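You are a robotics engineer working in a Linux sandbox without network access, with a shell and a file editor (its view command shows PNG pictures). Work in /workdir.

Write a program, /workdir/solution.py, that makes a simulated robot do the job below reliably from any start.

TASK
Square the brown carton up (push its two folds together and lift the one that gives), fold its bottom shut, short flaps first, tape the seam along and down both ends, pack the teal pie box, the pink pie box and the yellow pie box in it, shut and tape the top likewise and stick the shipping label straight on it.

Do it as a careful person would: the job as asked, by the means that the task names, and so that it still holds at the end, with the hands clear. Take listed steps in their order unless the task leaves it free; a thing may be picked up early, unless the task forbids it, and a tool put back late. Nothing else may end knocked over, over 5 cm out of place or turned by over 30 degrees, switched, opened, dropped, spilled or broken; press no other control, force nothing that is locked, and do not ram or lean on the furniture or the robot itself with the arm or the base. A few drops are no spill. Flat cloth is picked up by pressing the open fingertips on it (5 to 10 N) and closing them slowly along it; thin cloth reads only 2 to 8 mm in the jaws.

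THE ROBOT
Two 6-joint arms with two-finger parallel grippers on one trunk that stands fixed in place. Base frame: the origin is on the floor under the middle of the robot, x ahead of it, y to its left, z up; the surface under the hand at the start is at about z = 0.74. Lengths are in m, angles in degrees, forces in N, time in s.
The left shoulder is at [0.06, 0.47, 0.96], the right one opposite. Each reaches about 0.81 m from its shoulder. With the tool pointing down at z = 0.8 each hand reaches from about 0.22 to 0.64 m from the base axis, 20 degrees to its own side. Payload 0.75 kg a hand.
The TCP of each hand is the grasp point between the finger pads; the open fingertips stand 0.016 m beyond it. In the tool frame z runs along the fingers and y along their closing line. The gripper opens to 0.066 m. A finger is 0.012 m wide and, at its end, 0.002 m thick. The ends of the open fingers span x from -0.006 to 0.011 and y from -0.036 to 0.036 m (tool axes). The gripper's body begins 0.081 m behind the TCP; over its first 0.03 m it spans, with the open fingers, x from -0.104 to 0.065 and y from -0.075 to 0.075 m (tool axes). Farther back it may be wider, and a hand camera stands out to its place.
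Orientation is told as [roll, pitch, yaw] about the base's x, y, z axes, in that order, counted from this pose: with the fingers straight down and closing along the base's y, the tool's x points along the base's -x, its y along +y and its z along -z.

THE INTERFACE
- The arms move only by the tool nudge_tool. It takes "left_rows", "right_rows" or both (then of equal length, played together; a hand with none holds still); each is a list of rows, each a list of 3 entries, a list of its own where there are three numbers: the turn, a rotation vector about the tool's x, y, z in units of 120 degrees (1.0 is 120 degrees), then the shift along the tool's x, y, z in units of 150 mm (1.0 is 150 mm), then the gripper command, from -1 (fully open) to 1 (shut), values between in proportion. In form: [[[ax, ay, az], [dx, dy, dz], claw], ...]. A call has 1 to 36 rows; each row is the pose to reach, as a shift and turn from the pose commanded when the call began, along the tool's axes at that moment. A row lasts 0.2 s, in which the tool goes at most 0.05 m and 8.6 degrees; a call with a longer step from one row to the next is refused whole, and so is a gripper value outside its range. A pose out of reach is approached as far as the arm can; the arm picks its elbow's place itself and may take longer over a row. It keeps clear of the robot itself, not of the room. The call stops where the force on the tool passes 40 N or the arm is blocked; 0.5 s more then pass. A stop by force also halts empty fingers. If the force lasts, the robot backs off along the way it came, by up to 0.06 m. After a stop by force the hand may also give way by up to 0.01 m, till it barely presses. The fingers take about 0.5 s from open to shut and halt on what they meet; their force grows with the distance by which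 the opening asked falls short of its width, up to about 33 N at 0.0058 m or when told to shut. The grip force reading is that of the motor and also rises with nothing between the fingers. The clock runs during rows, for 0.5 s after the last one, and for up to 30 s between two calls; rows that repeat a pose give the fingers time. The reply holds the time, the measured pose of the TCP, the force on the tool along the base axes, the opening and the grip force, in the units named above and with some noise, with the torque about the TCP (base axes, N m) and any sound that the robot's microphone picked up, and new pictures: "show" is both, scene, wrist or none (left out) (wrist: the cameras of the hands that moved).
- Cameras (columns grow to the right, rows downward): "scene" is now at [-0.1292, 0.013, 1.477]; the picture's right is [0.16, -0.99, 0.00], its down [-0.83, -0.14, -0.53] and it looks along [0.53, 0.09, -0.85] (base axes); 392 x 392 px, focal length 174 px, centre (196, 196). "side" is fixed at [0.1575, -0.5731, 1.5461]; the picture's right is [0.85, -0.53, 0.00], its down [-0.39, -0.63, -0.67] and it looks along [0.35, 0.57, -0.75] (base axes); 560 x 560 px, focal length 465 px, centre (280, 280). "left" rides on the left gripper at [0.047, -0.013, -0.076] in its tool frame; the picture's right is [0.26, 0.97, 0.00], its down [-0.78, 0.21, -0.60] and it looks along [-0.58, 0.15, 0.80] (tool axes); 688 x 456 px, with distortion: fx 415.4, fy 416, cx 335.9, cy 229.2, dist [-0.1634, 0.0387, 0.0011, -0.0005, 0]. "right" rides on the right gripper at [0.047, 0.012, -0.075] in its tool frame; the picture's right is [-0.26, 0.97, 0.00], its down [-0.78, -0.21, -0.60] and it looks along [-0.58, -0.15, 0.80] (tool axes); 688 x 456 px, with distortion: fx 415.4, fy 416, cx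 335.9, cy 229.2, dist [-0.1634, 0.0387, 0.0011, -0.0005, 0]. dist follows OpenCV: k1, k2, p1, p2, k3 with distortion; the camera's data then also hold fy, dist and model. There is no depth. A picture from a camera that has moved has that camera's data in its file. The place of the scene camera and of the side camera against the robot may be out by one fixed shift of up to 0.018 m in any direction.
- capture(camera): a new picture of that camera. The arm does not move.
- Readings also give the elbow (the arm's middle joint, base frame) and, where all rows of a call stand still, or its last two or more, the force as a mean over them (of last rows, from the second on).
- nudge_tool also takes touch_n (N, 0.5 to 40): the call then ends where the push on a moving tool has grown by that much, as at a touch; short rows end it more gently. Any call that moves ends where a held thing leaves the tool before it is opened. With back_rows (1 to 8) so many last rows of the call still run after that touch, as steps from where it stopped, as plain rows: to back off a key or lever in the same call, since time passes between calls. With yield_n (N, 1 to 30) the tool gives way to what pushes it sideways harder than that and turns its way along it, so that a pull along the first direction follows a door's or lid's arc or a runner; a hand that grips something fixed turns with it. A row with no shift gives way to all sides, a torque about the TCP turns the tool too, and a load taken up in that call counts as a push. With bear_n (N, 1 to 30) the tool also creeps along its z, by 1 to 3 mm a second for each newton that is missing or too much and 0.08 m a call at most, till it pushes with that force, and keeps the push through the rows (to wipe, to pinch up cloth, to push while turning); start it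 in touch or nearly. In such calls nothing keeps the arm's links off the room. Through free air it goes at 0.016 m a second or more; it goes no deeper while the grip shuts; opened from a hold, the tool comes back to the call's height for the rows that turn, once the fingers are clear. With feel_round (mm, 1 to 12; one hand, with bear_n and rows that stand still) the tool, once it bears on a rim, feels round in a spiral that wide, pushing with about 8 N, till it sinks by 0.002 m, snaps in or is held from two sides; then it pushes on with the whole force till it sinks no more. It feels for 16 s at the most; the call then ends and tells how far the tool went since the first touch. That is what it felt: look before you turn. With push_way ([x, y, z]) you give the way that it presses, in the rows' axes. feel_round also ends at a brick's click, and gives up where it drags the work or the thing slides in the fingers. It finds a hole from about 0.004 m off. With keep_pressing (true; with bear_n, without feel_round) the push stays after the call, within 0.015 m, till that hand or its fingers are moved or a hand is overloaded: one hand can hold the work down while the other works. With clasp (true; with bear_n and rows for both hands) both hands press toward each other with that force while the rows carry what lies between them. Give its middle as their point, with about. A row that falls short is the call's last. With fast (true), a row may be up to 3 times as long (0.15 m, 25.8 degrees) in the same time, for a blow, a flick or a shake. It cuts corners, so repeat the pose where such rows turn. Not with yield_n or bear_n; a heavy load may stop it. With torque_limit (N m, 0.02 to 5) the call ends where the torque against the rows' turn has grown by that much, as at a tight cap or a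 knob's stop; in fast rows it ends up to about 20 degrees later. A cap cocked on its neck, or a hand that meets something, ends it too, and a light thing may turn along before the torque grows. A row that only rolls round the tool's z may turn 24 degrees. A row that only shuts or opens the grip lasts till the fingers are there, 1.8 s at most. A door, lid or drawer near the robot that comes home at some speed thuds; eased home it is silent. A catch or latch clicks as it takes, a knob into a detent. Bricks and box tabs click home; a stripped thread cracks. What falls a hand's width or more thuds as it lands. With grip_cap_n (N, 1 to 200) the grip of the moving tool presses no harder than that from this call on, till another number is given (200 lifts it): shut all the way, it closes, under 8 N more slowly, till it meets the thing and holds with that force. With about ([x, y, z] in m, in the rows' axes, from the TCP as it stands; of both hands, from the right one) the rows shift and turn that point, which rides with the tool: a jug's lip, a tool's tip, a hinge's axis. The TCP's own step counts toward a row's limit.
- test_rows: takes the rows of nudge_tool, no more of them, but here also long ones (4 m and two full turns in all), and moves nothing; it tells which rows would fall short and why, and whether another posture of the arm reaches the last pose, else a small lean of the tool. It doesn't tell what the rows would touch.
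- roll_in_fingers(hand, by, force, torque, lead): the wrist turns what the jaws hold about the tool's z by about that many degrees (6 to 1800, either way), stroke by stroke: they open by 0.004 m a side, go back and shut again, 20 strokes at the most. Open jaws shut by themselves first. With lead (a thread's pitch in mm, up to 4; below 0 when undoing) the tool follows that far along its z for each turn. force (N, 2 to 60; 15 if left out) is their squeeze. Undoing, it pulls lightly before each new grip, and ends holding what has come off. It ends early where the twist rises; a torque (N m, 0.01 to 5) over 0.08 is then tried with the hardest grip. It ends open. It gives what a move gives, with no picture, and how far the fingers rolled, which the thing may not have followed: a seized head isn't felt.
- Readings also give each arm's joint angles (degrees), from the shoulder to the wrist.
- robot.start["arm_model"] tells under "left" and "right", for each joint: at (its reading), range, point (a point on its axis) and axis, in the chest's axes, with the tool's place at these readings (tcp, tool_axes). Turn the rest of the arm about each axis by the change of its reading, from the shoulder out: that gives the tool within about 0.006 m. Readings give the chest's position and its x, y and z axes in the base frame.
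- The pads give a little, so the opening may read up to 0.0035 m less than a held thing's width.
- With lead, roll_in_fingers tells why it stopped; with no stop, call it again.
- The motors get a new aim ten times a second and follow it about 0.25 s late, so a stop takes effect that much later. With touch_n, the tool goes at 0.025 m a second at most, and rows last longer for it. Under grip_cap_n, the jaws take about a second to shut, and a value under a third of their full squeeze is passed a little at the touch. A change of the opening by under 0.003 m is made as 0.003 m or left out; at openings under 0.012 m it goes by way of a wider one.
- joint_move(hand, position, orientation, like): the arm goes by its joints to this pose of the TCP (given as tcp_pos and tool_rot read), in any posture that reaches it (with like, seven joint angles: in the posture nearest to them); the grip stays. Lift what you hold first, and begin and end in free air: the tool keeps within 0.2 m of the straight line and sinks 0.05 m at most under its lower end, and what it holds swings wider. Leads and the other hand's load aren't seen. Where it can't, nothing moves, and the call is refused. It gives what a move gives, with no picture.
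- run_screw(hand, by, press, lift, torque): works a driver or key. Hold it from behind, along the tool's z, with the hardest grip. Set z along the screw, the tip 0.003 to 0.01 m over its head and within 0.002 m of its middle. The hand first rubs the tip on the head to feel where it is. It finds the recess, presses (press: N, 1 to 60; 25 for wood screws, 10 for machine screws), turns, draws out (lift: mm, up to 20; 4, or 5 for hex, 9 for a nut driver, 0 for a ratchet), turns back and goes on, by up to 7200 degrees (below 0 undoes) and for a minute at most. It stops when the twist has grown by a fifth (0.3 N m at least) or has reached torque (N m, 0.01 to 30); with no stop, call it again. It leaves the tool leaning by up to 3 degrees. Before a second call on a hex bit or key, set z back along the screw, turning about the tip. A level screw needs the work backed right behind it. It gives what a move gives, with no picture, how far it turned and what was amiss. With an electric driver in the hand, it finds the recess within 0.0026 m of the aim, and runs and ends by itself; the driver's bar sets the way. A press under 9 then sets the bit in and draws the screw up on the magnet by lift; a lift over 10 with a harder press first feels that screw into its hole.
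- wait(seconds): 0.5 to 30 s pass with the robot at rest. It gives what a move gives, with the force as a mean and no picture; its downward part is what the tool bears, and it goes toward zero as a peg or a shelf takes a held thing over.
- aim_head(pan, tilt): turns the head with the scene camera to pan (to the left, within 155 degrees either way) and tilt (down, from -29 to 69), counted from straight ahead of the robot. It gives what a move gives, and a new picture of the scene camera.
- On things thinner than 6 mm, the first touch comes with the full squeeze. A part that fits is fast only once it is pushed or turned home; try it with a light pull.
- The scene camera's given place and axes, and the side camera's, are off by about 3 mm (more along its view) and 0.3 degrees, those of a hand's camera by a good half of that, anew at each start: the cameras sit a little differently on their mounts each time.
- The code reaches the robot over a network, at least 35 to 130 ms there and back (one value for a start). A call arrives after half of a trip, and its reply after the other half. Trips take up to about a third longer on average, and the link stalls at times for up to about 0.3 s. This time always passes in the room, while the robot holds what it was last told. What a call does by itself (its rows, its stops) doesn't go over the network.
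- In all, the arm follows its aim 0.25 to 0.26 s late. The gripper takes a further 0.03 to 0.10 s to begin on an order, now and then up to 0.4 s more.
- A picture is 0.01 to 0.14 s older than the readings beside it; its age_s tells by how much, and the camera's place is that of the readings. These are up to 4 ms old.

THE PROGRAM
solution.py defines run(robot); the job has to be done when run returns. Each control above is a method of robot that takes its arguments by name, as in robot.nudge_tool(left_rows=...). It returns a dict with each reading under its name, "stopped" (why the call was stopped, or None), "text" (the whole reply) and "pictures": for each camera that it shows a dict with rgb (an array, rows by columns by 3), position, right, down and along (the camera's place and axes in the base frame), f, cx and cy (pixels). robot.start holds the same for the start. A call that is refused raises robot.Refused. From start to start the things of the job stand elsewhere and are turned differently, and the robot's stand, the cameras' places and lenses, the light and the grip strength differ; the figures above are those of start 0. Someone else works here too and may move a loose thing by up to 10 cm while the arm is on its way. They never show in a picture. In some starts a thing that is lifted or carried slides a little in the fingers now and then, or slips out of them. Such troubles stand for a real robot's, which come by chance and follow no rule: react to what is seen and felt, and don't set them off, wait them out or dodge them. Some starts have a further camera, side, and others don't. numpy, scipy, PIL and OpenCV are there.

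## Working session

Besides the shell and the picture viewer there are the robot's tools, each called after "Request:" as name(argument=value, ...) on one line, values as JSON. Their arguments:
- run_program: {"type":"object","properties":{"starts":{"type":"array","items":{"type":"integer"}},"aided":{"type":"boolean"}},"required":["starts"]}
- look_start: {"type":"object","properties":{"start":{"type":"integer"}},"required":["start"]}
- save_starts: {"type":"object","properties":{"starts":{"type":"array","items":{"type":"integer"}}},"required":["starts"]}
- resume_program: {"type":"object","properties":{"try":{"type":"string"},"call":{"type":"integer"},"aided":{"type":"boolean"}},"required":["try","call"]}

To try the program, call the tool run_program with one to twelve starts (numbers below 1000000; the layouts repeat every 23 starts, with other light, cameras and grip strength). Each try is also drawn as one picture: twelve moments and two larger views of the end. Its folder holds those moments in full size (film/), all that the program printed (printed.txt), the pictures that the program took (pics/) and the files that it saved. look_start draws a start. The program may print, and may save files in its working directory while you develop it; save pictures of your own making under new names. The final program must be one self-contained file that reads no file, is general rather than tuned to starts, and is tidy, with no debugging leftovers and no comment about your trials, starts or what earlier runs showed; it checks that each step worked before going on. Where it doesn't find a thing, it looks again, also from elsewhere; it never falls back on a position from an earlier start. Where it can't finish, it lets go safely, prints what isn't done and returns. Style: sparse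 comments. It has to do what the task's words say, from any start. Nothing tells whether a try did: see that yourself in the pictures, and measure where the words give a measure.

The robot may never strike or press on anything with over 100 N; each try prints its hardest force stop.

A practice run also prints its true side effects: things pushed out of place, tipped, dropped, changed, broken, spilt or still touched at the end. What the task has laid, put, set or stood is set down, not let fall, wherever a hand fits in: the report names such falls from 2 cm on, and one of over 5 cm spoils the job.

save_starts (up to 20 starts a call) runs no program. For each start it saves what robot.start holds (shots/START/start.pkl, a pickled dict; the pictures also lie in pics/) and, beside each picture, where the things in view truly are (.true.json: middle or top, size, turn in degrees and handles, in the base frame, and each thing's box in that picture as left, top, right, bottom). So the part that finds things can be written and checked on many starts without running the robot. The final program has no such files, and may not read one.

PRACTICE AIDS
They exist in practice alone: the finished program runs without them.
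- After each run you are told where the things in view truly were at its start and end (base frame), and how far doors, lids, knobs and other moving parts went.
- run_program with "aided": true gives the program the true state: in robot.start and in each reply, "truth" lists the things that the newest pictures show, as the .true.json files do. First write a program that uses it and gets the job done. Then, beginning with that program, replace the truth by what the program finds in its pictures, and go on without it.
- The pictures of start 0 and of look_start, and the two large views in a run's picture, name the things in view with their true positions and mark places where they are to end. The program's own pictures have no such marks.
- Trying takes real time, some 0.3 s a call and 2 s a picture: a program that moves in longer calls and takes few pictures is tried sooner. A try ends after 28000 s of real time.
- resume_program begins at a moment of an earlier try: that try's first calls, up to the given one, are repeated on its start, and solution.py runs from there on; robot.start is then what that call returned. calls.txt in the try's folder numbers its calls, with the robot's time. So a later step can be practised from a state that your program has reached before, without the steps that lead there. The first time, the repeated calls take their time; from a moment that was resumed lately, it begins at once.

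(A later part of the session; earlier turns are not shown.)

```bash
cd /workdir && cat src/c_vision.py src/d_carton.py
```

```text
# ---------------------------------------------------------------- pictures

@dataclass(frozen=True)
class Tint:
    """A mix of the balanced colours, plus a base, and the share of the brightness from which it counts."""
    mix: tuple
    share: float
    base: float = 0.0


BROWN = Tint((1, 0, -1), 0.08)
RED = Tint((1, -0.5, -0.5), 0.17)
WHITE = Tint((1, 1, 1), 0.15, -1.5)
PIE_TINTS = {'teal': Tint((-1, 0.5, 0.5), 0.13), 'pink': Tint((0.3, -1, 0.7), 0.06), 'yellow': Tint((0, 1, -1), 0.18)}


class View:
    """One picture and its camera."""

    def __init__(self, name, picture, arms, reading=None):
        self.name, self.arms, self.reading = name, arms, reading
        self.rgb = picture['rgb']
        u, _, vt = np.linalg.svd(np.column_stack([picture['right'], picture['down'], picture['along']]))
        self.told = self.p, self.R = np.array(picture['position'], float), u @ vt
        self.f = np.array([picture['f'], picture.get('fy', picture['f'])])
        self.middle = np.array([picture['cx'], picture['cy']]) - 0.5
        self.lens = np.zeros(5) if picture.get('dist') is None else np.array(picture['dist'], float)
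        self.size = np.array(self.rgb.shape[1::-1])
        self.hidden = np.zeros(self.rgb.shape[:2], np.float32)
        self.blur = 2.0 if name == 'scene' else 3.0

    def place(self, mount, arm=None, offset=None):
        """Corrects the camera's pose for its mount and, on a hand, for the joints' offsets."""
        p, R = self.told
        if arm is not None:
            (p0, R0), (p1, R1) = arm.pose(self.reading), arm.pose(self.reading + offset)
            p, R = p1 + R1 @ R0.T @ (p - p0), R1 @ R0.T @ R
        self.p, self.R = p + R @ mount[:3], R @ rot(mount[3:])

    @property
    def scale(self):
        """Pixels to the metre on the table."""
        return self.f[0] * max(-self.R[2, 2], 0.6) / max(self.p[2] - TABLE - 0.02, 0.1)

    def distort(self, xy):
        k1, k2, p1, p2, k3 = self.lens
        x, y = xy[..., :1], xy[..., 1:]
        r2 = np.minimum(x * x + y * y, 2.0)
        skew = np.concatenate([2 * p1 * x * y + p2 * (r2 + 2 * x * x), p1 * (r2 + 2 * y * y) + 2 * p2 * x * y], -1)
        return (xy * (1 + r2 * (k1 + r2 * (k2 + r2 * k3))) + skew) * self.f + self.middle

    def depth(self, points):
        return (points - self.p) @ self.R[:, 2]

    def flat(self, points):
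        local = (points - self.p) @ self.R
        return local[..., :2] / np.maximum(local[..., 2:], 1e-3)

    def pixel(self, points):
        return self.distort(self.flat(points))

    def on(self, pixels, z):
        """Where the pixels' rays meet the level z."""
        pixels = np.asarray(pixels, float)
        xy = (pixels - self.middle) / self.f
        for _ in range(10):
            xy = xy + (pixels - self.distort(xy)) / self.f
        rays = np.concatenate([xy, np.ones_like(xy[..., :1])], -1) @ self.R.T
        return self.p + rays * ((z - self.p[2]) / rays[..., 2:])

    def inside(self, pixels, margin=2):
        return ((pixels > margin) & (pixels < self.size - 1 - margin)).all(-1)

    def table_colours(self):
        pixels = self.pixel(grid(0.33, 0.66, -0.5, 0.35, 0.01) + Z * TABLE).reshape(-1, 2)
        pixels = pixels[self.inside(pixels)].astype(int)
        return self.rgb[pixels[:, 1], pixels[:, 0]]

    def balance(self, white):
        """Scales the table's colour to one and hides what is dark where the arms are."""
        self.colour = cv2.GaussianBlur(self.rgb.astype(np.float32), (0, 0), 0.25 * self.blur) / np.float32(white)
        self.light = self.colour.sum(-1) + 0.1
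        arms = self.silhouette([part[self.depth(part) > 0.02] for part in self.arms if self.depth(part).max() > 0.03])
        arms = grown(arms, self.f[0] * 0.035) & (self.light < 1.7) & (self.share(BROWN) < BROWN.share)
        self.hidden = grown(arms, self.blur - 1).astype(np.float32)

    def signal(self, tint):
        return self.colour @ np.float32(tint.mix) + tint.base

    def share(self, tint):
        return self.signal(tint) / self.light

    def silhouette(self, parts, scale=1):
        mask = np.zeros(self.size[::-1] * scale, np.uint8)
        for part in parts:
            pixels = ((self.pixel(part) + 0.5) * scale - 0.5) * 16
            cv2.fillConvexPoly(mask, cv2.convexHull(pixels.clip(-1e6, 1e6).astype(np.int32)), 1, shift=4)
        return mask

    def outline(self, parts):
        """Points on the outline of convex parts, as (corner, corner, share), with outward normals in pixels."""
        corners = np.concatenate(parts)
        xy = self.flat(corners) * self.f[0]
        samples, hulls, first = [], [], 0
        for part in parts:
            i = first + cv2.convexHull(xy[first:first + len(part)].astype(np.float32), returnPoints=False)[:, 0]
            j = np.roll(i, -1)
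            normals = (xy[j] - xy[i])[:, ::-1] * [1, -1]
            normals /= np.linalg.norm(normals, axis=1, keepdims=True) + 1e-9
            hulls.append((normals, (normals * xy[i]).sum(1)))
            for a, b, normal in zip(i, j, normals):
                count = int(norm(corners[a] - corners[b]) / 0.007 + 0.4)
                samples += [(a, b, (k + 0.5) / count, *normal) for k in range(count)]
            first += len(part)
        samples = np.array(samples)
        spots, normals = samples[:, :3], samples[:, 3:]
        at = self.flat(spot_points(corners, spots)) * self.f[0]

        def covered(by):
            return np.any([((at + normals * by) @ n.T < d).all(1) for n, d in hulls], axis=0)

        keep = covered(-self.blur) & ~covered(0.7) & ~covered(1.5 * self.blur) & (abs(at) < 1.2 * self.f[0]).all(1)
        keep &= self.inside(self.distort(at / self.f[0]), 2 * self.blur)
        along = normals[:, ::-1] * [-1, 1]
        along = self.distort((at + along) / self.f[0]) - self.distort(at / self.f[0])
        normals = along[:, ::-1] * [1, -1] / np.linalg.norm(along, axis=1, keepdims=True)
        return spots[keep], normals[keep]

    def edges(self, pixels, normals, span, tint):
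        """Looks along the normals for where the tint ends: the pixels found, which were found, which could be."""
        half = int(2 * max(self.blur, span / 5))
        steps = np.arange(-int(2 * span) - half, int(2 * span) + half + 1) / 2
        lines = pixels[:, None] + normals[:, None] * steps[:, None]
        signal, light = sample(self.signal(tint), lines), sample(self.light, lines)
        blind = (sample(self.hidden, lines) > 0.3) | ~self.inside(lines)

        def sides(values):
            total = np.cumsum(values, 1)
            mean = (total[:, half:] - total[:, :-half]) / half
            return mean[:, :-half] - values[:, half:-half] / half + values[:, :-2 * half] / half, mean[:, half:]

        (s_in, s_out), (l_in, l_out), unseen = sides(signal), sides(light), sum(sides(blind * 1.0)) > 1e-6
        inner, outer = s_in / l_in / tint.share, s_out / l_out / tint.share
        score = (np.minimum(inner, 2) - outer.clip(0)) * (inner > 1) * (outer < 0.6 * inner) * ~unseen
        best = (score * (1 - 0.3 * (steps[half:-half] / span) ** 2)).argmax(1)
        rows = np.arange(len(pixels))
        fall = (signal[:, :-1] - signal[:, 1:]).clip(0) ** 2 + 1e-12
        middles, at = steps[:-1] + 0.25, steps[half:-half][best]
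        for width in (half / 2, self.blur / 2):
            weight = fall * np.exp(-0.5 * ((middles - at[:, None]) / width) ** 2) + 1e-30
            at = weight @ middles / weight.sum(1)
        return pixels + normals * at[:, None], score[rows, best] > 0.5, ~unseen[:, unseen.shape[1] // 2]


def grown(mask, by):
    return cv2.dilate(mask.astype(np.uint8), np.ones((2 * int(by) + 1,) * 2, np.uint8)) > 0


def grid(x0, x1, y0, y1, step):
    x, y = np.meshgrid(np.arange(x0, x1, step), np.arange(y0, y1, step), indexing='ij')
    return np.stack([x, y, 0 * x], -1)


def sample(image, pixels):
    pixels = pixels.astype(np.float32)
    return cv2.remap(image, pixels[..., 0], pixels[..., 1], cv2.INTER_LINEAR, borderMode=cv2.BORDER_REPLICATE)


def spot_points(corners, spots):
    a, b = corners[spots[:, 0].astype(int)], corners[spots[:, 1].astype(int)]
    return a + (b - a) * spots[:, 2:]


def block(origin, axes, *spans):
    return origin + np.array([(a, b, c) for a in spans[0] for b in spans[1] for c in spans[2]]) @ np.array(axes)


def table_white(views):
    colours = np.concatenate([view.table_colours() for view in views]).astype(float)
    blue = colours[:, 2]
    return np.median(colours[(blue >= np.percentile(blue, 75)) & (blue <= np.percentile(blue, 95))], axis=0)


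@dataclass
class Fit:
    values: np.ndarray
    doubt: np.ndarray
    match: float
    count: int


def fit(shape, guess, spread, views, tint, reaches=(0.02, 0.01, 0.005, 0.003), wobble=0.001):
    """Fits the parameters of shape(values), a list of convex parts, to the tint's edges in the views.

    reaches: how far to look for an edge, round by round. wobble: how far a camera's place may be off.
    """
    guess, spread, n = np.array(guess, float), np.array(spread, float), len(guess)
    x = np.zeros(n + 2 * len(views))
    hessian, match, count = np.eye(len(x)), 0.0, 0
    for reach in reaches:
        parts, found, expected = shape(guess + x[:n] * spread), [], 0
        for k, view in enumerate(views):
            corners = np.concatenate(parts)
            if view.depth(corners).min() < 0.02:
                continue
            spots, normals = view.outline(parts)
            if len(spots) < 4:
                continue
            points = spot_points(corners, spots)
            scale = view.f[0] / np.median(view.depth(points))
            span = float(np.clip(reach * scale, 2, 90))
            shift = x[n + 2 * k:n + 2 * k + 2] * wobble * scale
            pixels, good, open_ = view.edges(view.pixel(points) + shift, normals, span, tint)
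            expected += (good | open_).sum()
            if good.any():
                found.append((k, view, spots[good], normals[good], pixels[good], scale, max(0.6, span / 6)))
        if not found:
            return Fit(guess, spread, 0.0, 0)

        def misses(x):
            corners = np.concatenate(shape(guess + x[:n] * spread))
            return np.concatenate([
                ((view.pixel(spot_points(corners, spots)) + x[n + 2 * k:n + 2 * k + 2] * wobble * scale - pixels)
                 * normals).sum(1) / noise for k, view, spots, normals, pixels, scale, noise in found])

        worth = np.concatenate([np.full(len(f[2]), min(1, 30 / len(f[2]))) for f in found])
        for _ in range(2):
            miss = misses(x)
            J = np.column_stack([(misses(x + 1e-3 * e) - miss) / 1e-3 for e in np.eye(len(x))])
            step = np.zeros(len(x))
            for tolerance in (8, 4, 2, 1.5, 1.5):
                weighted = J.T * (worth / (1 + ((miss + J @ step) / tolerance) ** 2))
                hessian = weighted @ J + np.eye(len(x))
                step = -np.linalg.solve(hessian, weighted @ miss + x)
            x = x + step
        count = int((abs(misses(x)) < 2).sum())
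        match = count / max(expected, 1)
    return Fit(guess + x[:n] * spread, np.sqrt(np.diag(np.linalg.inv(hessian)))[:n] * spread, match, count)


def evidence(view, tint, fill=0.0):
    """+1 where the tint shows and -1 where it doesn't; fill closes gaps up to that width."""
    votes = np.clip(2 * view.share(tint) / tint.share - 2, -1, 1)
    size = int(fill * view.scale) // 2 * 2 + 1
    votes = cv2.morphologyEx(votes, cv2.MORPH_CLOSE, np.ones((size, size), np.uint8))
    return np.where((view.hidden > 0) & (votes < 0), -0.3, votes).astype(np.float32)


def search(view, votes, shape, places, reach, rim):
    """Slides shape(x, y, ...) over the votes from each of the places; returns the best score (to 1) and place."""
    results = []
    for place in places:
        place = np.array(place, float)
        for limit in (reach, 0.02):
            parts = shape(place)
            mask = view.silhouette(parts, 2)
            mask = cv2.resize(mask.astype(np.float32), tuple(view.size), interpolation=cv2.INTER_AREA)
            mask = 1.6 * mask - 0.6 * cv2.dilate(mask, np.ones((int(rim * view.scale + 1) * 2 + 1,) * 2, np.uint8))
            x, y, w, h = cv2.boundingRect((mask != 0).astype(np.uint8))
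            if w * h == 0:
                break
            centre = np.concatenate(parts).mean(0)
            m = int(limit * view.scale) + 1
            padded = cv2.copyMakeBorder(votes, m, m, m, m, cv2.BORDER_CONSTANT, value=-0.3)
            scores = cv2.matchTemplate(padded[y:y + h + 2 * m, x:x + w + 2 * m], mask[y:y + h, x:x + w], cv2.TM_CCORR)
            _, score, _, shift = cv2.minMaxLoc(scores)
            place[:2] += (view.on(view.pixel(centre) + shift - m, centre[2]) - centre)[:2].clip(-0.5, 0.5)
        else:
            results.append((score / abs(mask).sum(), place))
    return max(results, key=lambda result: result[0], default=(0, np.array(places[0], float)))


# ---------------------------------------------------------------- the carton's shape

LONG, SHORT, HEIGHT, BOARD, FLAP = 0.21, 0.15, 0.101, 0.0034, 0.076
FAR, NEAR, LEFT, RIGHT = range(4)


def carton_parts(centre, a, b, corner, upper, lower):
    """Walls and flaps. a runs along the long walls, b across; upper and lower are the flaps' angles."""
    c = np.cross(a, b)
    slant = a * cos(corner) + b * sin(corner)
    out = a * sin(corner) - b * cos(corner)
    sides = [(-slant * SHORT / 2, a, -b, LONG, 0), (slant * SHORT / 2, a, b, LONG, 0),
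             (a * LONG / 2, slant, out, SHORT, 0.004), (-a * LONG / 2, slant, -out, SHORT, 0.004)]
    parts = []
    for i, (middle, along, normal, width, short) in enumerate(sides):
        edge = HEIGHT / 2 - short
        parts.append(block(centre + middle, (along, c, normal), (-width / 2, width / 2), (-edge, edge), (0, BOARD)))
        for end, angle in ((c, upper[i]), (-c, lower[i])):
            axes = along, end * cos(angle) - normal * sin(angle), normal * cos(angle) + end * sin(angle)
            thick = np.interp(angle, (0, 90), (0, -BOARD / 2)) + np.array([0, BOARD])
            parts.append(block(centre + middle + end * edge, axes, (0.003 - width / 2, width / 2 - 0.003), (0, FLAP), thick))
    return parts


class Lying:
    """The carton on one long wall: that wall's middle, its heading, and the corner's angle (2 when flat)."""

    def __init__(self, x, y, yaw, corner):
        self.values = self.x, self.y, self.yaw, self.corner = x, y, yaw, corner
        self.along, self.away = heading(yaw), heading(yaw + 90)
        self.axes = about(Z, yaw + 90)

    def at(self, away, along, height):
        """A point measured from the middle of the lower left fold."""
        return np.array([self.x, self.y, TABLE]) + self.away * away + self.along * (along - LONG / 2) + Z * height

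    def parts(self):
        centre = self.at(0, LONG / 2 + SHORT / 2 * cos(self.corner), BOARD + SHORT / 2 * sin(self.corner))
        return carton_parts(centre, self.along, Z, self.corner, [0] * 4, [0] * 4)


class Standing:
    """The carton on end: the middle and heading of its upper opening, its corner's angle and its upper flaps."""

    def __init__(self, x, y, yaw, corner, *flaps, inverted):
        self.values = (x, y, yaw, corner, *flaps)
        self.x, self.y, self.yaw, self.corner, self.flaps, self.inverted = x, y, yaw, corner, flaps, inverted
        self.a, self.far = heading(yaw), heading(yaw - 90)
        self.top = np.array([x, y, TABLE + HEIGHT + (FLAP if inverted else BOARD / 2)])

    def at(self, along, far=0.0, height=0.0):
        return self.top + self.a * along + self.far * far + Z * height

    def with_pose(self, x, y, yaw):
        return Standing(x, y, yaw, self.corner, *self.flaps, inverted=self.inverted)

    def with_flaps(self, *flaps):
        return Standing(*self.values[:4], *flaps, inverted=self.inverted)

    def parts(self):
        return carton_parts(self.at(0, 0, -HEIGHT / 2), self.a, -self.far, self.corner, self.flaps,
                            [0 if self.inverted else 90] * 4)
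```

```bash
cd /workdir && cat src/e_things.py src/f_bot.py src/g_survey.py
```

```text
# ---------------------------------------------------------------- the other things

GUN_LEVEL, PIE_LEVEL, LABEL_LEVEL = TABLE + 0.033, TABLE + 0.022, TABLE + 0.075
LABEL_LENGTH, LABEL_BAND = 0.114, 0.019


def level(yaw):
    return heading(yaw), heading(yaw + 90), Z


def gun_parts(roller, axes):
    """Roll and handle. From the roller's middle the axes run forward, toward the roll and along the roller."""
    ring = [(0.0545 * cos(a) - 0.1045, 0.0545 * sin(a) + 0.06, z) for a in range(0, 360, 20) for z in (-0.025, 0.024)]
    bar = [(u, 0.033 + w * s, z * t) for u in (-0.2945, -0.1645) for w, z in ((0.011, 0.01), (0.007, 0.014))
           for s in (-1, 1) for t in (-1, 1)]
    return [roller + np.array(points) @ np.array(axes) for points in (ring, bar)]


def lying_gun(values):
    return gun_parts(np.r_[values[:2], GUN_LEVEL], level(values[2]))


def pie_parts(values):
    z = values[3] if len(values) > 3 else PIE_LEVEL
    return [block(np.r_[values[:2], z], level(values[2]), (-0.059, 0.059), (-0.024, 0.024), (-0.018, 0.018))]


def feeder_parts(label):
    return [block(np.r_[label[:2], TABLE], level(label[2]), (0.02, 0.145), (-0.06, 0.06), (0, 0.075)), label_parts(label)[0]]


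def label_parts(values):
    """The label's white part, from the middle of its free edge."""
    return [block(np.r_[values[:2], LABEL_LEVEL], level(values[2]), (0, LABEL_LENGTH - LABEL_BAND), (-0.038, 0.038), (-0.0002, 0))]


def find(view, shape, tint, region, yaws, fill=0.0, rim=0.006):
    """Searches a region (x0, x1, y0, y1) of the table for shape(x, y, yaw); returns its place or None."""
    x0, x1, y0, y1 = region
    middle = (x0 + x1) / 2, (y0 + y1) / 2
    top = np.concatenate(shape(np.r_[middle, 0]))[:, 2].max()
    inside = view.silhouette([block(ZERO, np.eye(3), (x0, x1), (y0, y1), (TABLE, top))])
    votes = np.where(inside, evidence(view, tint, fill), -1).astype(np.float32)
    _, place = search(view, votes, shape, [(*middle, yaw) for yaw in yaws], max(x1 - x0, y1 - y0) / 2, rim)
    score, place = search(view, votes, shape, [(*place[:2], yaw) for yaw in yaws], 0.02, rim)
    found = fit(shape, place, [0.02, 0.02, 8], [view], tint, (0.012, 0.006, 0.003, 0.002))
    sure = score > 0.45 and found.match > 0.55 and (found.doubt < [0.004, 0.004, 3]).all()
    return found.values if sure else None


def table_edge(view):
    """Where the table begins, ahead of the robot."""
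    points = grid(0.15, 0.42, -0.55, 0.3, 0.004) + Z * TABLE
    pixels = view.pixel(points)
    plain = (abs(sample(view.share(BROWN), pixels)) < 0.05) & (sample(view.light, pixels) > 1.9)
    rows = plain.mean(1)
    steps = [rows[i:i + 4].min() - rows[i - 4:i].min() for i in range(4, len(rows) - 4)]
    return points[4 + int(np.argmax(steps)), 0, 0]


# ---------------------------------------------------------------- the robot in its room

def box(*spans):
    return block(ZERO, np.eye(3), *spans)


def gap(points, corners):
    """Signed distances from points to a block."""
    edges = corners[[4, 2, 1]] - corners[0]
    sizes = np.linalg.norm(edges, axis=1)
    local = (points - corners[0]) @ (edges / sizes[:, None]).T
    beyond = np.maximum(-local, local - sizes)
    return np.linalg.norm(beyond.clip(0), axis=-1) + beyond.max(-1).clip(max=0)


def clearance(balls, blocks):
    centres, radii = balls
    return min((gap(centres, corners) - radii).min() for corners in blocks)


AWAY = {name: Aim(np.array([0.36, 0.45 * side, 1.08]), from_rpy(ZERO), 0.066) for name, side in zip(HANDS, (1, -1))}


class Bot(Mover):
    """Looks with the cameras and moves round the things that it knows of."""

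    def __init__(self, robot):
        super().__init__(robot)
        self.head, self.white = np.zeros(6), {}
        self.edge = self.carton = self.gun = self.label = None
        self.pies = {}
        self.things = {'robot': [box((-0.5, 0.18), (-0.7, 0.7), (0, 0.84))],
                       'table': [box((0.18, 1.2), (-1, 1), (0, TABLE))],
                       'leaflet': [box((0.72, 1.2), (-0.45, 0.05), (0, 1.0))],
                       'unknown': [box((0.18, 1.2), (-1, 1), (0, 0.82))]}

    def snap(self, name):
        arms = self.left.bodies() + self.right.bodies()
        picture = self.robot.capture(camera=name)['pictures'][name]
        view = View(name, picture, arms, self.hands[name].reading if name in HANDS else None)
        self.place(view)
        return view

    def place(self, view):
        hand = self.hands.get(view.name)
        view.place(*((hand.mount, hand.arm, hand.offset) if hand else (self.head,)))

    def view(self, name):
        view = self.snap(name)
        view.balance(self.white[name])
        return view

    def view_from(self, name, target, distance=0.33, turn=0, tilt=-20):
        """A picture of the target from as steeply above it as the hand can get."""
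        hand = self.hands[name]
        aims = [hand.viewing(target, turn, t, 0, distance) for t in range(tilt, 50, 6)]
        aims = [aim for aim in aims if hand.reaches(aim, 0.2) and self.room(hand, hand.posture(aim)) > 0.03]
        need(aims, 'the %s hand cannot get a view' % name)
        self.travel(name, aims[0])
        return self.view(name)

    def obstacles(self, *but):
        blocks = [corners for name, thing in self.things.items() if name not in but for corners in thing]
        return blocks + (self.carton.parts() if self.carton and 'carton' not in but else [])

    def room(self, hand, q):
        """How far the arm in the posture q stays from everything."""
        centres, radii = balls = hand.balls(q)
        others, sizes = (self.right if hand is self.left else self.left).balls()
        apart = np.linalg.norm(centres[::3, None] - others[::2], axis=-1) - radii[::3, None] - sizes[::2]
        return min(clearance(balls, self.obstacles()), apart.min() - 0.02)

    def travel(self, name, aim, then=()):
        """Goes to an aim through free air, in a posture that suits the aims that follow."""
        hand = self.hands[name]
        goal = hand.posture(aim, then)
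        need(hand.arm.solve(aim.p, aim.R, goal)[1] > -0.1, 'the %s hand cannot reach its place' % name)

        def raised(q, by):
            p, R = hand.arm.pose(q)
            inward = unit((hand.arm.shoulder - p) * [1, 1, 0])
            return hand.arm.solve(p + by * (Z + 0.4 * inward), R, q)[0]

        def margin(route):
            legs = zip([hand.q] + route, route)
            return min(self.room(hand, q) for a, b in legs for q in np.linspace(a, b, 2 + int(abs(b - a).max() / 0.15)))

        enough = min(0.03, self.room(hand, hand.q), self.room(hand, goal)) - 0.004
        routes = [[goal]]
        for by in (0.06, 0.12, 0.2):
            first, last = raised(hand.q, by), raised(goal, by)
            routes += [[first, goal], [last, goal], [first, last, goal]]
        routes.append([first, hand.posture(AWAY[name]), last, goal])
        for q in next((route for route in routes if margin(route) > enough), None) or max(routes, key=margin):
            self.swing(hand, q)
        if hand.lost or abs(hand.q - hand.joints).max() > 0.04:
            self.jump(hand, goal)
        if aim.w is not None and aim.w != hand.w:
            self.grip(name, aim.w, 1)


# ---------------------------------------------------------------- survey and calibration

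HEAD_AIMS = (-6, 38), (-12, 50), (4, 46)
CALIBRATION_VIEWS = {
    'left': [(-50, 20, 10, 0.36), (-40, 20, 30, 0.33), (-50, 20, -80, 0.27), (-30, 20, -100, 0.31), (10, 20, 40, 0.3),
             (40, 20, 0, 0.35), (70, 20, 100, 0.35)],
    'right': [(80, 20, 0, 0.41), (100, -40, -10, 0.27), (10, -15, -90, 0.27), (-20, 20, -10, 0.34), (-70, 20, -30, 0.36),
              (-100, -50, -80, 0.34), (-30, -5, 100, 0.26)]}


def flat_parts(values):
    return Lying(*values, 2).parts()


def find_flat(bot, view):
    score, place = find(view, flat_parts, BROWN, (bot.edge - 0.02, 0.75, -0.45, 0.2), range(-175, 0, 8), height=0.01)
    found = fit(flat_parts, place, [0.02, 0.02, 8], [view], BROWN)
    return found.values if score > 0.5 and found.match > 0.5 else None


def survey(bot):
    """Finds the table's edge and the flat carton with the scene camera."""
    for name in HANDS:
        bot.travel(name, AWAY[name])
    for pan, tilt in HEAD_AIMS:
        bot.call('aim_head', pan=pan, tilt=tilt)
        view = bot.snap('scene')
        bot.white['scene'] = table_white([view])
        view.balance(bot.white['scene'])
        bot.edge = table_edge(view)
        place = find_flat(bot, view)
        if place is not None:
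            bot.carton = Lying(*place, 2)
            return view
    raise Trouble('the flat carton was not found')


def calibration_views(bot, hand):
    views = []
    for how in CALIBRATION_VIEWS[hand.name]:
        aim = hand.viewing(bot.carton.at(0, 0.18, 0) + Y * (0.08 if hand is bot.left else -0.02), *how)
        inward = unit((hand.arm.shoulder - aim.p) * [1, 1, 0])
        for slid in (aim.moved(inward * by) for by in np.arange(0, 0.13, 0.02)):
            if hand.reaches(slid, 0.15) and bot.room(hand, hand.posture(slid)) > 0.03:
                bot.travel(hand.name, slid)
                bot.grip(hand.name, hand.w, 1)
                views.append(bot.snap(hand.name))
                break
    bot.travel(hand.name, AWAY[hand.name])
    bot.white[hand.name] = table_white(views)
    for view in views:
        view.balance(bot.white[hand.name])
    return views


def solve_calibration(bot, views):
    """Fits the joints' offsets and the cameras' mounts so that all views agree on the flat carton."""
    def shape(values):
        bot.head = values[3:9]
        for hand, own in zip(bot.hands.values(), values[9:].reshape(2, 12)):
            hand.q = hand.q + own[:6] - hand.offset
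            hand.offset, hand.mount = own[:6], own[6:]
        for view in views:
            bot.place(view)
        return flat_parts(values[:3])

    def mount(shift, turn):
        return np.r_[[shift] * 3, np.radians([turn] * 3)]

    arm = np.r_[np.radians([1, 0.5, 0.5, 2, 2, 2]), mount(0.002, 0.2)]
    found = fit(shape, np.r_[bot.carton.values[:3], np.zeros(30)], np.r_[0.02, 0.02, 3, mount(0.012, 0.3), arm, arm],
                views, BROWN, (0.045, 0.025, 0.012, 0.006, 0.003, 0.002), 0.0003)
    shape(found.values)
    return found


def calibrate(bot):
    before = survey(bot)
    views = [view for hand in bot.hands.values() for view in calibration_views(bot, hand)]
    after = bot.view('scene')
    place = find_flat(bot, after)
    need(place is not None and abs((place - bot.carton.values[:3]) / [0.003, 0.003, 1]).max() < 1, 'the carton was moved')
    found = solve_calibration(bot, [before, after] + views)
    need(found.match > 0.7, 'the cameras do not agree on the carton')
    bot.carton, bot.edge = Lying(*found.values[:3], 2), table_edge(after)
```

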